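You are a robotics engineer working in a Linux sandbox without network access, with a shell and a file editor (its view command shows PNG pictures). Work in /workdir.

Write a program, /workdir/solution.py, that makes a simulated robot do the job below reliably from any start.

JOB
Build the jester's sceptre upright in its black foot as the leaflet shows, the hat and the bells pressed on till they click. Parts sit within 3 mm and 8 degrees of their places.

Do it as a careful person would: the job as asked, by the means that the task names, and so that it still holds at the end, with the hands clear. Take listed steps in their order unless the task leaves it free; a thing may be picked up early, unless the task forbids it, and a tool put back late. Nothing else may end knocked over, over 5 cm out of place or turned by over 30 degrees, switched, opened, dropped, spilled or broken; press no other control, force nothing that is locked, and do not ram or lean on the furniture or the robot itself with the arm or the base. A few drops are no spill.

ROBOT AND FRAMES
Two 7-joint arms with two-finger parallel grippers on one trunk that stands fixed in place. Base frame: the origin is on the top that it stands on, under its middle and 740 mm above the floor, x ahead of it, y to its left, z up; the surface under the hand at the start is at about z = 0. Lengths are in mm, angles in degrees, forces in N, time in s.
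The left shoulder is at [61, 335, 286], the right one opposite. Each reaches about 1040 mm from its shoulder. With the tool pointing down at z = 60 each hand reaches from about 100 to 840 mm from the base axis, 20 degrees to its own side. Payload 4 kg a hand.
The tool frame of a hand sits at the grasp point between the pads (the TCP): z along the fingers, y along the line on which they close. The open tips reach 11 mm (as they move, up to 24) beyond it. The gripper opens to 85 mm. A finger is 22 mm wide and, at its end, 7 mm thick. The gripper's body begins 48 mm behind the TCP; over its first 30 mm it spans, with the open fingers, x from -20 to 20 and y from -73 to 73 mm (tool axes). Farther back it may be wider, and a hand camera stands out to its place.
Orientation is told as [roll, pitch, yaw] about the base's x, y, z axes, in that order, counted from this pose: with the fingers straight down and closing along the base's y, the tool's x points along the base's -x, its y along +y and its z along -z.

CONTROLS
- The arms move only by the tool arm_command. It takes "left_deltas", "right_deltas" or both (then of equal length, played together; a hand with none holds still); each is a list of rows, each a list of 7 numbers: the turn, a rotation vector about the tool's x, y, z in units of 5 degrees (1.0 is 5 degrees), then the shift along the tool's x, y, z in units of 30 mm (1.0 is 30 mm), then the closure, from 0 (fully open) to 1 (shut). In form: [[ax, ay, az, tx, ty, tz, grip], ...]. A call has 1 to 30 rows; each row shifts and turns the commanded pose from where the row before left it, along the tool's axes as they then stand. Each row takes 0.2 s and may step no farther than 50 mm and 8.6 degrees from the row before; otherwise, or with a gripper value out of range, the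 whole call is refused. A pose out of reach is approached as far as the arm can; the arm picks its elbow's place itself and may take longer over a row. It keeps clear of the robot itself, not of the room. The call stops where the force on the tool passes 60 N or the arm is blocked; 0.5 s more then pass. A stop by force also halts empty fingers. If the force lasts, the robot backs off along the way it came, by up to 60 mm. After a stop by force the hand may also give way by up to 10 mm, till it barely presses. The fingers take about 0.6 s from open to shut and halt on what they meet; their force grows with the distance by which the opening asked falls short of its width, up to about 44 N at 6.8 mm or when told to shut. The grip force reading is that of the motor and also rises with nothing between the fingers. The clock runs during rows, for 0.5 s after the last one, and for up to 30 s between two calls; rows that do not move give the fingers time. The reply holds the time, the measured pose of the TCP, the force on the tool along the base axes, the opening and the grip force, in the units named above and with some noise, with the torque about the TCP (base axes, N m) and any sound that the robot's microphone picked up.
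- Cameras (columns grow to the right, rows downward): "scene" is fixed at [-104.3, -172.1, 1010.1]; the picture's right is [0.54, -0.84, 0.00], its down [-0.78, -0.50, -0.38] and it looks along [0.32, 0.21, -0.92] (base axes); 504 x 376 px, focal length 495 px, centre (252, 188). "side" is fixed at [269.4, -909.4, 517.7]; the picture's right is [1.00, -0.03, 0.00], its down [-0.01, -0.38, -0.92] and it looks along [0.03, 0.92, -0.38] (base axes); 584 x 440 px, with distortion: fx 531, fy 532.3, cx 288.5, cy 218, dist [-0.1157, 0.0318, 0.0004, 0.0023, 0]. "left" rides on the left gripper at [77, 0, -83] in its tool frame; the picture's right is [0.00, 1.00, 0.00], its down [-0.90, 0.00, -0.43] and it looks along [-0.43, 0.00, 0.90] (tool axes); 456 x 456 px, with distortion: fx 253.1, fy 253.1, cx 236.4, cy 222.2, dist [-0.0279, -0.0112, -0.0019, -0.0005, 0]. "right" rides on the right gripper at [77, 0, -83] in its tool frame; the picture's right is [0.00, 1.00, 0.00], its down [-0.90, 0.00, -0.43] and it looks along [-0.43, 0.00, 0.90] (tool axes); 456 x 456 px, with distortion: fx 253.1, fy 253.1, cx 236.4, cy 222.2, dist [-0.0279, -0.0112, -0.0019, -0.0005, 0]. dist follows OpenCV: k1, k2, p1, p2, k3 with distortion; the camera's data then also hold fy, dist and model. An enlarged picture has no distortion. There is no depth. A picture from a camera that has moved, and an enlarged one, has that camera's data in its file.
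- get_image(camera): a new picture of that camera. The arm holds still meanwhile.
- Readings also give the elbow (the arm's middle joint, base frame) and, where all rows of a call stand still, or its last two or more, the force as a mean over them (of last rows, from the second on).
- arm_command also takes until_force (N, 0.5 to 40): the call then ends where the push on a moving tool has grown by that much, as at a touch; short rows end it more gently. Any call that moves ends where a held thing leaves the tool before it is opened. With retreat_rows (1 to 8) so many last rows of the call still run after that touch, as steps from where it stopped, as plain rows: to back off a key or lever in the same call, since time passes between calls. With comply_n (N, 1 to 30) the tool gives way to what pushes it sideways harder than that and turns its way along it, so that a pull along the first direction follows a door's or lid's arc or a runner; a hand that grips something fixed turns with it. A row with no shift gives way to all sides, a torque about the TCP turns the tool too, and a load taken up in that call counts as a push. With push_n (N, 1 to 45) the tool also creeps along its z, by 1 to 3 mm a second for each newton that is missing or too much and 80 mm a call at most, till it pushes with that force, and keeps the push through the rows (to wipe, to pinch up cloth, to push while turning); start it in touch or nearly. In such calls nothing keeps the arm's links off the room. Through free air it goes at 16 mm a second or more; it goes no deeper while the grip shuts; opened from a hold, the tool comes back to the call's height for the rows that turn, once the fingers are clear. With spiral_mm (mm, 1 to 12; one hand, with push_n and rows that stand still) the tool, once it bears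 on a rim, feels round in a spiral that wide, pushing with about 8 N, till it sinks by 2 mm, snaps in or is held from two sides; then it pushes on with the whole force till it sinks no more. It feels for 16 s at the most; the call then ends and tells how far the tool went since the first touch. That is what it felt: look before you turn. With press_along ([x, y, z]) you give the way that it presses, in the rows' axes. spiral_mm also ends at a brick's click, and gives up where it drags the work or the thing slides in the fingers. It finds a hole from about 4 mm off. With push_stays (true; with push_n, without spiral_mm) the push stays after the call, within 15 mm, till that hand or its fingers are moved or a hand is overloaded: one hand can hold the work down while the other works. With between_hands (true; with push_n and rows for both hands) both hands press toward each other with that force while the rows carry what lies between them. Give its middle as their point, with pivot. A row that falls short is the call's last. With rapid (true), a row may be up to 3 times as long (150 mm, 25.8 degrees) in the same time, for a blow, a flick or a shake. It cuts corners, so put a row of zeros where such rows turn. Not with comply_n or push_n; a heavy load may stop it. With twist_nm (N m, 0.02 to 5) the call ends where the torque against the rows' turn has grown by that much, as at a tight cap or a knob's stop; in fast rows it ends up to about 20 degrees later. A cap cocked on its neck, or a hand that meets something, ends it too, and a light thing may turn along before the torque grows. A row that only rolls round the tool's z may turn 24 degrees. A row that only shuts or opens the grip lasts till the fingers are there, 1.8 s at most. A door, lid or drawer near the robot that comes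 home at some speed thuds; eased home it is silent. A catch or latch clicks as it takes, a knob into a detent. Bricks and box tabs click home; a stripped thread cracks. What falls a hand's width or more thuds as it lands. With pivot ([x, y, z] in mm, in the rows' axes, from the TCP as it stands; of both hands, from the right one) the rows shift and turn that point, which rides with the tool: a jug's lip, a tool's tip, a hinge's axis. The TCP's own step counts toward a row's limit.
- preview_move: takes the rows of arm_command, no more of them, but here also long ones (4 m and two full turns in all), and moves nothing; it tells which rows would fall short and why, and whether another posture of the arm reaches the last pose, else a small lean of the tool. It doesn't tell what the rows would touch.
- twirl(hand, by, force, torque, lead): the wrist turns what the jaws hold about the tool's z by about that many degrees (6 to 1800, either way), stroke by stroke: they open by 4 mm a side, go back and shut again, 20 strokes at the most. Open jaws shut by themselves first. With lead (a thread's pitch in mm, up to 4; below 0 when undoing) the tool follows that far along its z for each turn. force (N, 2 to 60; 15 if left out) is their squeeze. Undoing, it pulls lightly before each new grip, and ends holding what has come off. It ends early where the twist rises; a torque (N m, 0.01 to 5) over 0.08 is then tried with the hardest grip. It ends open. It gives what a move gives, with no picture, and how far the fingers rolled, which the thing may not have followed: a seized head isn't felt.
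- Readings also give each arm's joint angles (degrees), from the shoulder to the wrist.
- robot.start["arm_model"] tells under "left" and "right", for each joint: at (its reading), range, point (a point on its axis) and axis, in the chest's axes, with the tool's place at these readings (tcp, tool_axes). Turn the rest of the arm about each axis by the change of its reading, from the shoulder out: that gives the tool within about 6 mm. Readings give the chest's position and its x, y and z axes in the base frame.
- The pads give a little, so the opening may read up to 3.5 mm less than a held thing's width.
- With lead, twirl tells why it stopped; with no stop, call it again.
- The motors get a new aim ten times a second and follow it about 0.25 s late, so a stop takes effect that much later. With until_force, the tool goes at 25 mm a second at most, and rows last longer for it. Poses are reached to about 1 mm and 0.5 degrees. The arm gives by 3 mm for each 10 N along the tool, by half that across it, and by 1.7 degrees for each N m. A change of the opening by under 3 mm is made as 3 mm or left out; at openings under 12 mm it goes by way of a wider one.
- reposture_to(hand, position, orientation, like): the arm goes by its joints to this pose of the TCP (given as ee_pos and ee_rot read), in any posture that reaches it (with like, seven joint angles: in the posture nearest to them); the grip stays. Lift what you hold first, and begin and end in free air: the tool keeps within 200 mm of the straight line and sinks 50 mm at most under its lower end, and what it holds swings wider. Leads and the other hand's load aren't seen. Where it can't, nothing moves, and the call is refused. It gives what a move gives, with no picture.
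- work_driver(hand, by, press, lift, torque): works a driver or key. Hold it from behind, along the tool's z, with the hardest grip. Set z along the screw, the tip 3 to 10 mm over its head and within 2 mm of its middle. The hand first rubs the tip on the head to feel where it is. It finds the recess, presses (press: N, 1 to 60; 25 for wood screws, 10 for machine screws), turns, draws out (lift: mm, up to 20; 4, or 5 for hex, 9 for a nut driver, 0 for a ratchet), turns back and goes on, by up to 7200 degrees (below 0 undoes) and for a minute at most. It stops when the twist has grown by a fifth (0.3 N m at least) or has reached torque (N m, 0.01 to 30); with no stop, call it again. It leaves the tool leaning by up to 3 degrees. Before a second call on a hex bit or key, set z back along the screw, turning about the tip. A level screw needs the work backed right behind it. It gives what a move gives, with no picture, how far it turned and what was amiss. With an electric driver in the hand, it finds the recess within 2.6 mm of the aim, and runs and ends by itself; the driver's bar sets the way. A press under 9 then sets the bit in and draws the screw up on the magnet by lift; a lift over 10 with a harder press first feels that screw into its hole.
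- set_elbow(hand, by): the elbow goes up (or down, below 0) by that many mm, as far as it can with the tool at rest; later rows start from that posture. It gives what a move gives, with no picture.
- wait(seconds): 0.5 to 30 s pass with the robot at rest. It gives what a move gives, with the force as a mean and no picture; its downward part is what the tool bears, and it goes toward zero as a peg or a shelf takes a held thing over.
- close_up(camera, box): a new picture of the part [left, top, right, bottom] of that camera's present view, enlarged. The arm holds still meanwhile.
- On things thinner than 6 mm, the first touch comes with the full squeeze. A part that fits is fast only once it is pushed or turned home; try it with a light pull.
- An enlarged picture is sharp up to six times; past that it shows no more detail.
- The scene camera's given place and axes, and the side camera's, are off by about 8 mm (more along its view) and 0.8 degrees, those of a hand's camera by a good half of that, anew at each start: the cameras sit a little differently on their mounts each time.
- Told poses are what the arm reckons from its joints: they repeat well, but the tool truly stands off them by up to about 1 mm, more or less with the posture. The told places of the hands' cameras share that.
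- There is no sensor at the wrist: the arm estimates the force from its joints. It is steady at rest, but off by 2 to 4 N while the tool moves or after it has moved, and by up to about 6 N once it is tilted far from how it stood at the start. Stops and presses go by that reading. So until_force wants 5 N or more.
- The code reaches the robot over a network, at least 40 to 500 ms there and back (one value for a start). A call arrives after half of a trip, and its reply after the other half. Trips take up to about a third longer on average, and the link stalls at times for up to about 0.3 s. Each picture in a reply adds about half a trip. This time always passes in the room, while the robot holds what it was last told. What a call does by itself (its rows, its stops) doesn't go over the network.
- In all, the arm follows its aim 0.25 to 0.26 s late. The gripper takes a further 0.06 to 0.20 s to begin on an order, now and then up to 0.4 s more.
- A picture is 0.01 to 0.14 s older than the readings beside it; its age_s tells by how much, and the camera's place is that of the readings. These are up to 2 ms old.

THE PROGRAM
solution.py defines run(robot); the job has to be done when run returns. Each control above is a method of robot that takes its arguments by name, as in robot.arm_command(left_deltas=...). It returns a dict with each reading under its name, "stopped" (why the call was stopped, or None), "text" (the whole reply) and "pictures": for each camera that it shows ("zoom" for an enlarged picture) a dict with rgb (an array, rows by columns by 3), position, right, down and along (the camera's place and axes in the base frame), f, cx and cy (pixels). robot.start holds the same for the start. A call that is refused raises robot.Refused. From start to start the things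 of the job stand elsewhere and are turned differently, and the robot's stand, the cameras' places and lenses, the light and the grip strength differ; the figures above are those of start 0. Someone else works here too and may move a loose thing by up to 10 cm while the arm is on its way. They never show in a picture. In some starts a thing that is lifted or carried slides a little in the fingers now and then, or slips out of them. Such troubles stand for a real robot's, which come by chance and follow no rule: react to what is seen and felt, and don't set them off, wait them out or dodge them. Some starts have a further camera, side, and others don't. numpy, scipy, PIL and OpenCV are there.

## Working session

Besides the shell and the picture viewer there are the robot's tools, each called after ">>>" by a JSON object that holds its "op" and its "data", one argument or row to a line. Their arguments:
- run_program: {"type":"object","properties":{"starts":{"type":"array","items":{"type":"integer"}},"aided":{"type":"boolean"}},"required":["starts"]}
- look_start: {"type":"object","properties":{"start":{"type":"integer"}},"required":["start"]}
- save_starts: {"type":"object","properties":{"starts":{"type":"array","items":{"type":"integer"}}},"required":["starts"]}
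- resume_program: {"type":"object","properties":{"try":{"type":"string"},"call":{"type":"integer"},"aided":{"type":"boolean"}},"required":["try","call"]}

Start 0 reads:
time_s: 0.0
left_ee_pos: [439.9, 134.0, 256.3]
left_ee_rot: [0.0, 0.0, 0.0]
left_wrist_force: [0.0, 0.0, 0.0]
left_moment: [0.0, 0.0, 0.0]
left_finger_gap: 85.3
left_gripper_force: 0.1
left_joint angles: [6.2, 21.7, -29.4, 92.4, 11.2, 68.9, 142.0]
left_elbow: [211.9, 320.0, 678.2]
right_ee_pos: [502.3, -400.3, 299.5]
right_ee_rot: [0.0, -0.1, 0.1]
right_wrist_force: [0.0, 0.0, 0.0]
right_moment: [0.0, 0.0, 0.0]
right_finger_gap: 85.3
right_gripper_force: 0.1
right_joint angles: [31.6, 28.8, 65.5, 85.4, -26.2, 82.5, -145.4]
right_elbow: [242.1, -229.0, 652.0]
chest position: [0.1, -0.0, 285.7]
chest axes: [[1.0, 0.0004, 0.0], [-0.0004, 1.0, 0.0], [0.0, 0.0, 1.0]]
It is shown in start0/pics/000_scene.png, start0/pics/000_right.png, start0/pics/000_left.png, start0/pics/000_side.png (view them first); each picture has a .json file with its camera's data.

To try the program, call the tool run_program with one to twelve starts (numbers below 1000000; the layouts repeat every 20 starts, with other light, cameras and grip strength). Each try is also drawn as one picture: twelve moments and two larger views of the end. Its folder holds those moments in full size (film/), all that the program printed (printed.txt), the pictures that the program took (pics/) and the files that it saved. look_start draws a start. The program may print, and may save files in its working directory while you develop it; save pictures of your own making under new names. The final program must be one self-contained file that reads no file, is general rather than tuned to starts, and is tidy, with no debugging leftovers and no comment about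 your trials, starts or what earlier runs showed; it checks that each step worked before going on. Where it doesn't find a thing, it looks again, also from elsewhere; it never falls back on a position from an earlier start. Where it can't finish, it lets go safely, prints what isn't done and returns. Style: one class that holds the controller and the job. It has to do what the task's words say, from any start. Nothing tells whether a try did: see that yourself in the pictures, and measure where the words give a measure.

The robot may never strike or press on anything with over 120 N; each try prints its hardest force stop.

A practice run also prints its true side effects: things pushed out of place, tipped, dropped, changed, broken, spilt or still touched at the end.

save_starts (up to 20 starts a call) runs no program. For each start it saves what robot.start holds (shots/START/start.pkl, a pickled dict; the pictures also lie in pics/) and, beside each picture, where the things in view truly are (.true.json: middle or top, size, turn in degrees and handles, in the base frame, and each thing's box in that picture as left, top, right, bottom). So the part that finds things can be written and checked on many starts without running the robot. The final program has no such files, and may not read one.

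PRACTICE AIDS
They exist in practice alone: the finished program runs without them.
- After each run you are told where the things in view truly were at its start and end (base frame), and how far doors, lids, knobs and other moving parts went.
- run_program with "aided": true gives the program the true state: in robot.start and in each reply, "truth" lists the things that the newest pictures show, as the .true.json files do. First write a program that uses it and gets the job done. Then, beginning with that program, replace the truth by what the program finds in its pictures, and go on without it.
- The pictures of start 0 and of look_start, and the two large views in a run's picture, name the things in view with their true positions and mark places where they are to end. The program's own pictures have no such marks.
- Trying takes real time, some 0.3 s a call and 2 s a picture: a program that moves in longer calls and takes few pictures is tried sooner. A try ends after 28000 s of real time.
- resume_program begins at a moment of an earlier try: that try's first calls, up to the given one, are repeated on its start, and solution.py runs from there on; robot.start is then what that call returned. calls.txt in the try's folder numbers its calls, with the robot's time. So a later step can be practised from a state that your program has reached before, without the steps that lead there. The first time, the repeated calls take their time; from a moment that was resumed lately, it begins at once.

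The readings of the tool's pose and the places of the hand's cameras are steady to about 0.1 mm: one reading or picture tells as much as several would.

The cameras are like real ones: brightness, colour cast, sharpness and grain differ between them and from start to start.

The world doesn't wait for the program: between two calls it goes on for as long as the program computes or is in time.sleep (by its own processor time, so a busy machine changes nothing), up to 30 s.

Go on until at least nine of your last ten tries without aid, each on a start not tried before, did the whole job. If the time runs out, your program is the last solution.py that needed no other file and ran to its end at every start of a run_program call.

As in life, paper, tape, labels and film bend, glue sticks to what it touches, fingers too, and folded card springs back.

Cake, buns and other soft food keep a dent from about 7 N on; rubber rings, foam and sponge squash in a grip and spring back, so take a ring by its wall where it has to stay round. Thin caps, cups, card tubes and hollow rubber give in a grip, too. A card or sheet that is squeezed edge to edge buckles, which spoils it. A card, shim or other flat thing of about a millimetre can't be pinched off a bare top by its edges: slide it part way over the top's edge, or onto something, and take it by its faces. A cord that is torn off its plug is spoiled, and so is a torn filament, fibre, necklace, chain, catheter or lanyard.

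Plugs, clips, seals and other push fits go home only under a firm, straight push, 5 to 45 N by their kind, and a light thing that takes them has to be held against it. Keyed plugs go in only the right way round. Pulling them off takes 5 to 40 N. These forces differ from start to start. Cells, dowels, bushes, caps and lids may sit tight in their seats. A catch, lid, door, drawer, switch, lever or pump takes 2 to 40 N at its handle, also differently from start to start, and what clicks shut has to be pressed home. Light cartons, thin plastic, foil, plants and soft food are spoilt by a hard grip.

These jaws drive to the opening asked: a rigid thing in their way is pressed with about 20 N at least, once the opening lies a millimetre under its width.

```bash
cd /workdir; ls -laR . | head -50; cat start0/pics/*.json
```

```text
.:
total 16
drwxr-xr-x  4 agent agent 4096 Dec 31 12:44 .
drwxr-xr-x 22 root  root  4096 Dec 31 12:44 ..
drwxr-xr-x  2 agent agent 4096 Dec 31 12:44 pics
drwxr-xr-x  3 agent agent 4096 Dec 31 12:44 start0

./pics:
total 8
drwxr-xr-x 2 agent agent 4096 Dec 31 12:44 .
drwxr-xr-x 4 agent agent 4096 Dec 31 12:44 ..

./start0:
total 12
drwxr-xr-x 3 agent agent 4096 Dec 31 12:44 .
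drwxr-xr-x 4 agent agent 4096 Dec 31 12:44 ..
drwxr-xr-x 2 agent agent 4096 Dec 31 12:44 pics

./start0/pics:
total 1200
drwxr-xr-x 2 agent agent   4096 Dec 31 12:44 .
drwxr-xr-x 3 agent agent   4096 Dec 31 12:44 ..
-rw-r--r-- 1 agent agent    272 Jan  1  1970 000_left.json
-rw-r--r-- 1 agent agent 261387 Jan  1  1970 000_left.png
-rw-r--r-- 1 agent agent    273 Jan  1  1970 000_right.json
-rw-r--r-- 1 agent agent 293021 Jan  1  1970 000_right.png
-rw-r--r-- 1 agent agent    197 Jan  1  1970 000_scene.json
-rw-r--r-- 1 agent agent 303573 Jan  1  1970 000_scene.png
-rw-r--r-- 1 agent agent    274 Jan  1  1970 000_side.json
-rw-r--r-- 1 agent agent 335909 Jan  1  1970 000_side.png
{"position": [362.7, 132.2, 339.5], "right": [-0.0013, 1.0, 0.0016], "down": [0.9026, 0.0005, 0.4304], "along": [0.4304, 0.002, -0.9026], "f": 253.1, "cx": 236.4, "cy": 222.2, "fy": 253.1, "dist": [-0.0279, -0.0112, -0.0019, -0.0005, 0], "model": "radial", "age_s": 0.085}{"position": [425.3, -400.9, 382.7], "right": [-0.0018, 1.0, 0.001], "down": [0.9018, 0.0011, 0.4322], "along": [0.4322, 0.0017, -0.9018], "f": 253.1, "cx": 236.4, "cy": 222.2, "fy": 253.1, "dist": [-0.0279, -0.0112, -0.0019, -0.0005, 0], "model": "radial", "age_s": 0.094}{"position": [-104.3, -172.1, 1010.1], "right": [0.5367, -0.8438, 0.0], "down": [-0.7794, -0.4958, -0.383], "along": [0.3231, 0.2055, -0.9238], "f": 494.8, "cx": 252.0, "cy": 188.0, "age_s": 0.091}{"position": [269.4, -909.4, 517.7], "right": [0.9996, -0.0296, 0.0], "down": [-0.0113, -0.3818, -0.9242], "along": [0.0273, 0.9238, -0.3819], "f": 531.0, "cx": 288.5, "cy": 218.0, "fy": 532.3, "dist": [-0.1157, 0.0318, 0.0004, 0.0023, 0], "model": "radial", "age_s": 0.082}
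```

View /workdir/start0/pics/000_scene.png

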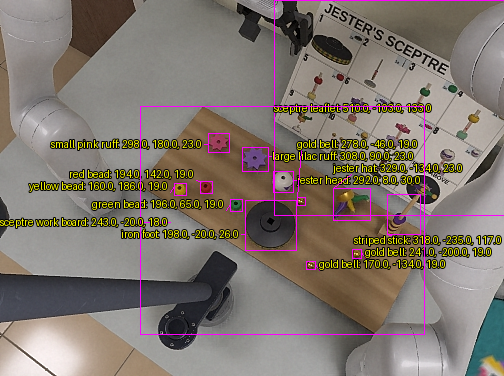

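View /workdir/start0/pics/000_right.png

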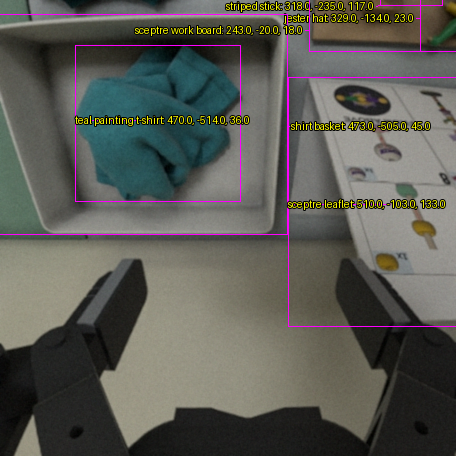

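View /workdir/start0/pics/000_left.png

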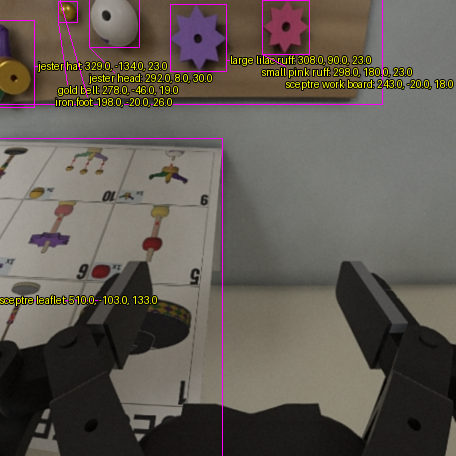

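View /workdir/start0/pics/000_side.png

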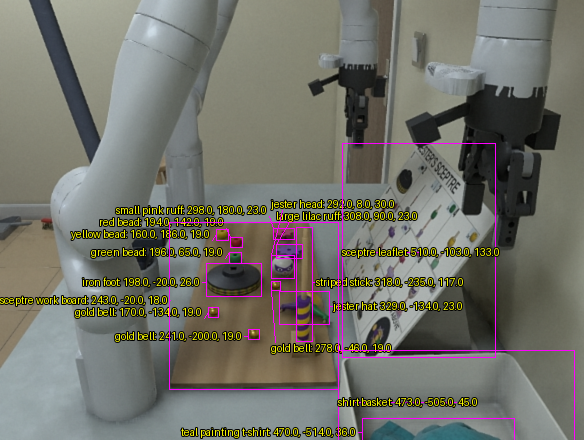

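>>> {"op": "save_starts", "data": {
  "starts": [0,1,2,3,4,5,6,7,8,9,10,11,12,13,14,15,16,17,18,19]
}}

```text
shots/0: start.pkl, pics/000_scene.true.json, pics/000_right.true.json, pics/000_left.true.json, pics/000_side.true.json
shots/1: start.pkl, pics/000_scene.true.json, pics/000_right.true.json, pics/000_left.true.json, pics/000_side.true.json
shots/2: start.pkl, pics/000_scene.true.json, pics/000_right.true.json, pics/000_left.true.json, pics/000_side.true.json
shots/3: start.pkl, pics/000_scene.true.json, pics/000_right.true.json, pics/000_left.true.json, pics/000_side.true.json
shots/4: start.pkl, pics/000_scene.true.json, pics/000_right.true.json, pics/000_left.true.json, pics/000_side.true.json
shots/5: start.pkl, pics/000_scene.true.json, pics/000_right.true.json, pics/000_left.true.json, pics/000_side.true.json
shots/6: start.pkl, pics/000_scene.true.json, pics/000_right.true.json, pics/000_left.true.json, pics/000_side.true.json
shots/7: start.pkl, pics/000_scene.true.json, pics/000_right.true.json, pics/000_left.true.json, pics/000_side.true.json
shots/8: start.pkl, pics/000_scene.true.json, pics/000_right.true.json, pics/000_left.true.json, pics/000_side.true.json
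shots/9: start.pkl, pics/000_scene.true.json, pics/000_right.true.json, pics/000_left.true.json, pics/000_side.true.json
shots/10: start.pkl, pics/000_scene.true.json, pics/000_right.true.json, pics/000_left.true.json, pics/000_side.true.json
shots/11: start.pkl, pics/000_scene.true.json, pics/000_right.true.json, pics/000_left.true.json, pics/000_side.true.json
shots/12: start.pkl, pics/000_scene.true.json, pics/000_right.true.json, pics/000_left.true.json, pics/000_side.true.json
shots/13: start.pkl, pics/000_scene.true.json, pics/000_right.true.json, pics/000_left.true.json, pics/000_side.true.json
shots/14: start.pkl, pics/000_scene.true.json, pics/000_right.true.json, pics/000_left.true.json, pics/000_side.true.json
shots/15: start.pkl, pics/000_scene.true.json, pics/000_right.true.json, pics/000_left.true.json, pics/000_side.true.json
shots/16: start.pkl, pics/000_scene.true.json, pics/000_right.true.json, pics/000_left.true.json, pics/000_side.true.json
shots/17: start.pkl, pics/000_scene.true.json, pics/000_right.true.json, pics/000_left.true.json, pics/000_side.true.json
shots/18: start.pkl, pics/000_scene.true.json, pics/000_right.true.json, pics/000_left.true.json, pics/000_side.true.json
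shots/19: start.pkl, pics/000_scene.true.json, pics/000_right.true.json, pics/000_left.true.json, pics/000_side.true.json
```

```bash
cd /workdir; cat > solution.py <<'E'
def run(robot):
    s=robot.start
    print({k:v for k,v in s.items() if k!='pictures'})
    for box in ([270,0,504,220],[300,0,420,100],[370,20,490,120],[280,70,400,170],[350,100,470,200],[160,120,280,220],[230,160,350,260],[310,170,430,280]):
        r=robot.close_up(camera='scene',box=box)
        print(r['text'], {k:(v if k!='rgb' else v.shape) for k,v in r['pictures']['zoom'].items()})
    for box in ([340,140,500,360],[190,220,340,360],[260,270,340,350]):
        r=robot.close_up(camera='side',box=box)
E
nproc; free -g; python3 -c "import cv2,scipy,numpy;print(cv2.__version__,scipy.__version__,numpy.__version__)"; pip list 2>/dev/null
```

```text
2
               total        used        free      shared  buff/cache   available
Mem:               3           0           3           0           0           3
Swap:              0           0           0
4.12.0 1.16.1 2.3.5
```

>>> {"op": "run_program", "data": {
  "starts": [0],
  "aided": true
}}

```text
start 0: the program ran to its end; ended at 2 s after 11 calls; force stops 0; side effects: none; picture: runs/002_start0/film.png
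truly, at the start (base frame, mm): striped stick middle [318.0, -235.0, 117.0], turned -90.0 degrees; green bead middle [196.0, 65.0, 19.0], turned 165.0 degrees; yellow bead middle [160.0, 186.0, 19.0], turned -79.0 degrees; red bead middle [194.0, 142.0, 19.0], turned 164.0 degrees; large lilac ruff middle [308.0, 90.0, 23.0], turned -90.0 degrees; small pink ruff middle [298.0, 180.0, 23.0], turned -90.0 degrees; jester head middle [292.0, 8.0, 30.0], turned 12.0 degrees; jester hat middle [329.0, -134.0, 23.0], turned -26.0 degrees; gold bell middle [241.0, -200.0, 19.0], turned 63.0 degrees; gold bell middle [278.0, -46.0, 19.0], turned 77.0 degrees; gold bell middle [170.0, -134.0, 19.0], turned 135.0 degrees; teal painting t-shirt middle [470.0, -514.0, 36.0], its own corners (two of the hem, then the upper outer ends) [[549.0, -510.0, 5.0], [477.0, -518.0, 5.0], [421.0, -416.0, 5.0], [525.0, -591.0, 5.0]], the middle of its top edge [386.0, -491.0, 9.0], 20% lying open; shirt basket middle [473.0, -505.0, 45.0], turned 90.0 degrees; sceptre leaflet middle [510.0, -103.0, 133.0], turned -92.0 degrees; sceptre work board middle [243.0, -20.0, 18.0], turned -90.0 degrees; iron foot middle [198.0, -20.0, 26.0], turned -90.0 degrees
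truly, at the end (base frame, mm): striped stick middle [318.0, -235.0, 117.0], turned -90.0 degrees; green bead middle [196.0, 65.0, 19.0], turned 165.0 degrees; yellow bead middle [160.0, 186.0, 19.0], turned -79.0 degrees; red bead middle [194.0, 142.0, 19.0], turned 164.0 degrees; large lilac ruff middle [308.0, 90.0, 23.0], turned -90.0 degrees; small pink ruff middle [298.0, 180.0, 23.0], turned -90.0 degrees; jester head middle [292.0, 8.0, 30.0], turned 12.0 degrees; jester hat middle [329.0, -134.0, 23.0], turned -26.0 degrees; gold bell middle [241.0, -200.0, 19.0], turned 63.0 degrees; gold bell middle [278.0, -46.0, 19.0], turned 77.0 degrees; gold bell middle [170.0, -134.0, 19.0], turned 135.0 degrees; teal painting t-shirt middle [470.0, -514.0, 36.0], its own corners (two of the hem, then the upper outer ends) [[549.0, -510.0, 5.0], [477.0, -518.0, 5.0], [421.0, -416.0, 5.0], [525.0, -591.0, 5.0]], the middle of its top edge [386.0, -491.0, 9.0], 20% lying open; shirt basket middle [473.0, -505.0, 45.0], turned 90.0 degrees; sceptre leaflet middle [510.0, -103.0, 133.0], turned -92.0 degrees; sceptre work board middle [243.0, -20.0, 18.0], turned -90.0 degrees; iron foot middle [198.0, -20.0, 26.0], turned -90.0 degrees
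1.0, -0.0006, -0.0019], [-0.0006, 1.0, -0.0006], [0.0019, -0.0006, -1.0]]}}}
1.71 times; it has an f, cx and cy of its own {'position': array([-104.3, -172.1, 1010.1]), 'right': array([ 0.5367, -0.8438,  0.    ]), 'down': array([-0.7794, -0.4958, -0.383 ]), 'along': array([ 0.3231,  0.2055, -0.9238]), 'f': 845.7, 'cx': 73.3, 'cy': 321.3, 'age_s': 0.07, 'rgb': (376, 504, 3)}
3.76 times; it has an f, cx and cy of its own {'position': array([-104.3, -172.1, 1010.1]), 'right': array([ 0.5367, -0.8438,  0.    ]), 'down': array([-0.7794, -0.4958, -0.383 ]), 'along': array([ 0.3231,  0.2055, -0.9238]), 'f': 1860.5, 'cx': -154.1, 'cy': 706.9, 'age_s': 0.073, 'rgb': (376, 504, 3)}
3.76 times; it has an f, cx and cy of its own {'position': array([-104.3, -172.1, 1010.1]), 'right': array([ 0.5367, -0.8438,  0.    ]), 'down': array([-0.7794, -0.4958, -0.383 ]), 'along': array([ 0.3231,  0.2055, -0.9238]), 'f': 1860.5, 'cx': -417.3, 'cy': 631.7, 'age_s': 0.09, 'rgb': (376, 504, 3)}
3.76 times; it has an f, cx and cy of its own {'position': array([-104.3, -172.1, 1010.1]), 'right': array([ 0.5367, -0.8438,  0.    ]), 'down': array([-0.7794, -0.4958, -0.383 ]), 'along': array([ 0.3231,  0.2055, -0.9238]), 'f': 1860.5, 'cx': -78.9, 'cy': 443.7, 'age_s': 0.082, 'rgb': (376, 504, 3)}
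3.76 times; it has an f, cx and cy of its own {'position': array([-104.3, -172.1, 1010.1]), 'right': array([ 0.5367, -0.8438,  0.    ]), 'down': array([-0.7794, -0.4958, -0.383 ]), 'along': array([ 0.3231,  0.2055, -0.9238]), 'f': 1860.5, 'cx': -342.1, 'cy': 330.9, 'age_s': 0.099, 'rgb': (376, 504, 3)}
3.76 times; it has an f, cx and cy of its own {'position': array([-104.3, -172.1, 1010.1]), 'right': array([ 0.5367, -0.8438,  0.    ]), 'down': array([-0.7794, -0.4958, -0.383 ]), 'along': array([ 0.3231,  0.2055, -0.9238]), 'f': 1860.5, 'cx': 372.3, 'cy': 255.7, 'age_s': 0.068, 'rgb': (376, 504, 3)}
3.76 times; it has an f, cx and cy of its own {'position': array([-104.3, -172.1, 1010.1]), 'right': array([ 0.5367, -0.8438,  0.    ]), 'down': array([-0.7794, -0.4958, -0.383 ]), 'along': array([ 0.3231,  0.2055, -0.9238]), 'f': 1860.5, 'cx': 109.1, 'cy': 105.3, 'age_s': 0.094, 'rgb': (376, 504, 3)}
3.42 times; it has an f, cx and cy of its own {'position': array([-104.3, -172.1, 1010.1]), 'right': array([ 0.5367, -0.8438,  0.    ]), 'down': array([-0.7794, -0.4958, -0.383 ]), 'along': array([ 0.3231,  0.2055, -0.9238]), 'f': 1691.4, 'cx': -151.3, 'cy': 61.5, 'age_s': 0.097, 'rgb': (376, 504, 3)}
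```

```bash
cd /workdir; ls -R runs | head -80; cat shots/0/pics/000_scene.true.json; head -c 6000 runs/002_start0/printed.txt
```

```text
runs:
002_start0

runs/002_start0:
calls.txt
film
film.png
pics
printed.txt
solution.py

runs/002_start0/film:
00_0s.png
01_0s.png
02_0s.png
03_0s.png
04_0s.png
05_0s.png
06_2s.png
07_2s.png
08_2s.png
09_2s.png
10_2s.png
11_2s.png

runs/002_start0/pics:
000_left.json
000_left.png
000_right.json
000_right.png
000_scene.json
000_scene.png
000_side.json
000_side.png
001_zoom.json
001_zoom.png
002_zoom.json
002_zoom.png
003_zoom.json
003_zoom.png
004_zoom.json
004_zoom.png
005_zoom.json
005_zoom.png
006_zoom.json
006_zoom.png
007_zoom.json
007_zoom.png
008_zoom.json
008_zoom.png
009_zoom.json
009_zoom.png
010_zoom.json
010_zoom.png
011_zoom.json
011_zoom.png
{"time_s": 0.0, "things": [{"name": "striped stick", "centre": [318.0, -235.0, 117.0], "size": [22.0, 22.0, 204.0], "yaw": -90.0, "tilt": 0, "foot_top_z": [15.0, 219.0], "box": [387, 194, 420, 234]}, {"name": "green bead", "centre": [196.0, 65.0, 19.0], "size": [26.0, 26.0, 16.0], "yaw": 165.0, "tilt": 0, "foot_top_z": [11.0, 27.0], "box": [230, 199, 242, 211]}, {"name": "yellow bead", "centre": [160.0, 186.0, 19.0], "size": [26.0, 26.0, 16.0], "yaw": -79.0, "tilt": 0, "foot_top_z": [11.0, 27.0], "box": [174, 183, 186, 195]}, {"name": "red bead", "centre": [194.0, 142.0, 19.0], "size": [26.0, 26.0, 16.0], "yaw": 164.0, "tilt": 0, "foot_top_z": [11.0, 27.0], "box": [200, 181, 212, 193]}, {"name": "large lilac ruff", "centre": [308.0, 90.0, 23.0], "size": [58.0, 58.0, 7.0], "yaw": -90.0, "tilt": 0, "foot_top_z": [19.0, 26.0], "box": [242, 147, 268, 171]}, {"name": "small pink ruff", "centre": [298.0, 180.0, 23.0], "size": [46.0, 46.0, 7.0], "yaw": -90.0, "tilt": 0, "foot_top_z": [19.0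, 26.0], "box": [208, 133, 229, 152]}, {"name": "jester head", "centre": [292.0, 8.0, 30.0], "size": [44.0, 44.0, 38.0], "yaw": 12.0, "tilt": 0, "foot_top_z": [11.0, 49.0], "box": [273, 171, 293, 192]}, {"name": "jester hat", "centre": [329.0, -134.0, 23.0], "size": [90.0, 36.0, 50.0], "yaw": -26.0, "tilt": 113, "foot_top_z": [-3.0, 50.0], "box": [333, 188, 370, 220]}, {"name": "gold bell", "centre": [241.0, -200.0, 19.0], "size": [17.0, 17.0, 15.0], "yaw": 63.0, "tilt": 0, "foot_top_z": [11.0, 26.0], "box": [352, 249, 361, 258]}, {"name": "gold bell", "centre": [278.0, -46.0, 19.0], "size": [17.0, 17.0, 15.0], "yaw": 77.0, "tilt": 0, "foot_top_z": [11.0, 26.0], "box": [297, 197, 305, 205]}, {"name": "gold bell", "centre": [170.0, -134.0, 19.0], "size": [17.0, 17.0, 15.0], "yaw": 135.0, "tilt": 0, "foot_top_z": [11.0, 26.0], "box": [306, 261, 315, 269]}, {"name": "teal painting t-shirt", "centre": [470.0, -514.0, 36.0], "corners": [[371.0, -479.0, 6.0], [541.0, -613.0, 8.0], [571.0, -564.0, 8.0], [423.0, -396.0, 12.0]], "top_z": 115.0, "own_corners": [[549.0, -510.0, 5.0], [477.0, -518.0, 5.0], [421.0, -416.0, 5.0], [525.0, -591.0, 5.0]], "lies_open": 0.2, "neck": [386.0, -491.0, 9.0]}, {"name": "shirt basket", "centre": [473.0, -505.0, 45.0], "size": [300.0, 230.0, 90.0], "yaw": 90.0, "tilt": 0, "foot_top_z": [0.0, 90.0]}, {"name": "sceptre leaflet", "centre": [510.0, -103.0, 133.0], "size": [420.0, 193.0, 265.0], "yaw": -92.0, "tilt": 0, "foot_top_z": [0.0, 265.0], "box": [274, 0, 504, 215]}, {"name": "sceptre work board", "centre": [243.0, -20.0, 18.0], "size": [580.0, 240.0, 35.0], "yaw": -90.0, "tilt": 0, "foot_top_z": [0.0, 35.0], "box": [140, 106, 424, 334]}, {"name": "iron foot", "centre": [198.0, -20.0, 26.0], "size": [104.0, 104.0, 30.0], "yaw": -90.0, "tilt":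 0, "foot_top_z": [11.0, 41.0], "box": [245, 200, 296, 250]}]}{'stopped': None, 'text': 'time_s: 0.0\nleft_ee_pos: [439.9, 134.0, 256.3]\nleft_ee_rot: [0.0, 0.0, 0.0]\nleft_wrist_force: [0.0, 0.0, 0.0]\nleft_moment: [0.0, 0.0, 0.0]\nleft_finger_gap: 85.3\nleft_gripper_force: 0.1\nleft_joint angles: [6.2, 21.7, -29.4, 92.4, 11.2, 68.9, 142.0]\nleft_elbow: [211.9, 320.0, 678.2]\nright_ee_pos: [502.3, -400.3, 299.5]\nright_ee_rot: [0.0, -0.1, 0.1]\nright_wrist_force: [0.0, 0.0, 0.0]\nright_moment: [0.0, 0.0, 0.0]\nright_finger_gap: 85.3\nright_gripper_force: 0.1\nright_joint angles: [31.6, 28.8, 65.5, 85.4, -26.2, 82.5, -145.4]\nright_elbow: [242.1, -229.0, 652.0]\nchest position: [0.1, -0.0, 285.7]\nchest axes: [[1.0, 0.0004, 0.0], [-0.0004, 1.0, 0.0], [0.0, 0.0, 1.0]]', 'time_s': 0.0, 'left_ee_pos': [439.9, 134.0, 256.3], 'left_ee_rot': [0.0, 0.0, 0.0], 'left_wrist_force': [0.0, 0.0, 0.0], 'left_moment': [0.0, 0.0, 0.0], 'left_finger_gap': 85.3, 'left_gripper_force': 0.1, 'left_joint angles': [6.2, 21.7, -29.4, 92.4, 11.2, 68.9, 142.0], 'left_elbow': [211.9, 320.0, 678.2], 'right_ee_pos': [502.3, -400.3, 299.5], 'right_ee_rot': [0.0, -0.1, 0.1], 'right_wrist_force': [0.0, 0.0, 0.0], 'right_moment': [0.0, 0.0, 0.0], 'right_finger_gap': 85.3, 'right_gripper_force': 0.1, 'right_joint angles': [31.6, 28.8, 65.5, 85.4, -26.2, 82.5, -145.4], 'right_elbow': [242.1, -229.0, 652.0], 'chest position': [0.1, -0.0, 285.7], 'chest axes': [[1.0, 0.0004, 0.0], [-0.0004, 1.0, 0.0], [0.0, 0.0, 1.0]], 'truth': [{'name': 'striped stick', 'centre': [318.0, -235.0, 117.0], 'size': [22.0, 22.0, 204.0], 'yaw': -90.0, 'tilt': 0, 'foot_top_z': [15.0, 219.0]}, {'name': 'green bead', 'centre': [196.0, 65.0, 19.0], 'size': [26.0, 26.0, 16.0], 'yaw': 165.0, 'tilt': 0, 'foot_top_z': [11.0, 27.0]}, {'name':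 'yellow bead', 'centre': [160.0, 186.0, 19.0], 'size': [26.0, 26.0, 16.0], 'yaw': -79.0, 'tilt': 0, 'foot_top_z': [11.0, 27.0]}, {'name': 'red bead', 'centre': [194.0, 142.0, 19.0], 'size': [26.0, 26.0, 16.0], 'yaw': 164.0, 'tilt': 0, 'foot_top_z': [11.0, 27.0]}, {'name': 'large lilac ruff', 'centre': [308.0, 90.0, 23.0], 'size': [58.0, 58.0, 7.0], 'yaw': -90.0, 'tilt': 0, 'foot_top_z': [19.0, 26.0]}, {'name': 'small pink ruff', 'centre': [298.0, 180.0, 23.0], 'size': [46.0, 46.0, 7.0], 'yaw': -90.0, 'tilt': 0, 'foot_top_z': [19.0, 26.0]}, {'name': 'jester head', 'centre': [292.0, 8.0, 30.0], 'size': [44.0, 44.0, 38.0], 'yaw': 12.0, 'tilt': 0, 'foot_top_z': [11.0, 49.0]}, {'name': 'jester hat', 'centre': [329.0, -134.0, 23.0], 'size': [90.0, 36.0, 50.0], 'yaw': -26.0, 'tilt': 113, 'foot_top_z': [-3.0, 50.0]}, {'name': 'gold bell', 'centre': [241.0, -200.0, 19.0], 'size': [17.0, 17.0, 15.0], 'yaw': 63.0, 'tilt': 0, 'foot_top_z': [11.0, 26.0]}, {'name': 'gold bell', 'centre': [278.0, -46.0, 19.0], 'size': [17.0, 17.0, 15.0], 'yaw': 77.0, 'tilt': 0, 'foot_top_z': [11.0, 26.0]}, {'name': 'gold bell', 'centre': [170.0, -134.0, 19.0], 'size': [17.0, 17.0, 15.0], 'yaw': 135.0, 'tilt': 0, 'foot_top_z': [11.0, 26.0]}, {'name': 'teal painting t-shirt', 'centre': [470.0, -514.0, 36.0], 'corners': [[371.0, -479.0, 6.0], [541.0, -613.0, 8.0], [571.0, -564.0, 8.0], [423.0, -396.0, 12.0]], 'top_z': 115.0, 'own_corners': [[549.0, -510.0, 5.0], [477.0, -518.0, 5.0], [421.0, -416.0, 5.0], [525.0, -591.0, 5.0]], 'lies_open': 0.2, 'neck': [386.0, -491.0, 9.0]}, {'name': 'shirt basket', 'centre': [473.0, -505.0, 45.0], 'size': [300.0, 230.0, 90.0], 'yaw': 90.0, 'tilt': 0, 'foot_top_z': [0.0, 90.0]}, {'name': 'sceptre leaflet', 'centre': [510.0, -103.0, 133.0], 'size': [420.0, 193.0, 265.0],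 'yaw': -92.0, 'tilt': 0, 'foot_top_z': [0.0, 265.0]}, {'name': 'sceptre work board', 'centre': [243.0, -20.0, 18.0], 'size': [580.0, 240.0, 35.0], 'yaw': -90.0, 'tilt': 0, 'foot_top_z': [0.0, 35.0]}, {'name': 'iron foot', 'centre': [198.0, -20.0, 26.0], 'size': [104.0, 104.0, 30.0], 'yaw': -90.0, 'tilt': 0, 'foot_top_z': [11.0, 41.0]}], 'arm_model': {'left': {'at': [6.19, 21.68, -29.42, 92.39, 11.2, 68.88, 142.05], 'range': [[-175.0, 175.0], [-126.0, 126.0], [-175.0, 175.0], [2.0, 145.0], [-175.0, 175.0], [-117.0, 117.0], [-175.0, 175.0]], 'point': [[60.0, 330.0, -128.3], [60.6, 335.3, 0.0], [138.5, 333.3, 195.5], [212.3, 319.7, 392.2], [362.2, 195.0, 318.3], [440.0, 134.1, 280.1], [439.9, 133.9, 112.7]], 'axis': [[0.0, 0.0, -1.0], [0.1079, 0.9942, 0.0], [0.3672, -0.0399, 0.9293], [0.5478, 0.8167, -0.1814], [0.7358, -0.5735, -0.3602], [0.6147, 0.7888, -0.0002], [0.0, -0.0003, -1.0]], 'slides': [False, False, False, False, False, False, False], 'tcp': [439.9, 133.8, -29.4], 'tool_axes': [[-1.0, -0.0004, 0.0], [-0.0004, 1.0, -0.0003], [0.0, -0.0003, -1.0]]}, 'right': {'at': [31.62, 28.78, 65.51, 85.36, -26.25, 82.53, -145.43], 'range': [[-175.0, 175.0], [-126.0, 126.0], [-175.0, 175.0], [2.0, 145.0], [-175.0, 175.0], [-117.0, 117.0], [-175.0, 175.0]], 'point': [[60.0, -330.0, -128.3], [62.8, -334.6, 0.0], [152.4, -286.9, 184.4], [241.6, -228.9, 366.0], [414.8, -341.2, 336.6], [501.5, -400.6, 323.0], [501.9, -400.5, 155.5]], 'axis': [[0.0, 0.0, 1.0], [-0.5242, 0.8516, 0.0], [-0.4099, -0.2524, -0.8765], [0.462, 0.7712, -0.4381], [-0.817, 0.5622, 0.1281], [0.5669, 0.8238, 0.0006], [-0.0019, 0.0006, 1.0]], 'slides': [False, False, False, False, False, False, False], 'tcp': [502.2, -400.6, 13.5], 'tool_axes': [[-1.0, -0.0006, -0.0019], [-0.0006, 1.0, -0.0006], [0.0019, -0.0006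, -1.0]]}}}
1.71 times; it has an f, cx and cy of its own {'position': array([-104.3, -172.1, 1010.1]), 'right': array([ 0.5367, -0.8438,  0.    ]), 'down': array([-0.7794, -0.4958, -0.383 ]), 'along': array([ 0.3231,  0.2055, -0.9238]), 'f': 845.7, 'cx': 73.3, 'cy': 321.3, 'age_s': 0.07, 'rgb': (376, 504, 3)}
3.76 times; it has an f, cx and cy of its own {'position': array([-104.3, -172.1, 1010.1]), 'right': array([ 0.5367, -0.8438,  0.    ]), 'down': array([-0.7794, -0.4958, -0.383 ]), 'along': array([ 0.3231,  0.2055, -0.9238]), 'f': 1860.5, 'cx': -154.1, 'cy': 706.9, 'age_s': 0.073, 'rgb': (376, 504, 3)}
3.76 times; it has an f, cx and cy of 
```

```bash
cd /workdir; mkdir -p tools tmp; cat > tools/mont.py <<'E'
import sys,cv2,numpy as np
def mont(out,files,cols=2,scale=1.0):
    ims=[cv2.imread(f) if isinstance(f,str) else f for f in files]
    ims=[cv2.resize(i,None,fx=scale,fy=scale,interpolation=cv2.INTER_CUBIC if scale>1 else cv2.INTER_AREA) for i in ims]
    h=max(i.shape[0] for i in ims);w=max(i.shape[1] for i in ims)
    rows=(len(ims)+cols-1)//cols
    M=np.zeros((rows*h,cols*w,3),np.uint8)
    for k,i in enumerate(ims):
        i=i.copy()
        if isinstance(files[k],str):
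            p=files[k].split('/')
            cv2.putText(i,(p[-3][-14:]+' ' if len(p)>2 else '')+p[-1][:-4],(3,12),0,0.4,(0,255,255),1)
        M[k//cols*h:k//cols*h+i.shape[0],k%cols*w:k%cols*w+i.shape[1]]=i
    cv2.imwrite(out,M)
if __name__=='__main__':
    mont(sys.argv[1],sys.argv[4:],int(sys.argv[2]),float(sys.argv[3]))
E
P=runs/002_start0/pics; python3 tools/mont.py tmp/a.png 2 1.5 $P/00[2-5]_zoom.png;python3 tools/mont.py tmp/b.png 3 1 $P/00[6-9]_zoom.png $P/01*_zoom.png
```

```text
(no output)
```

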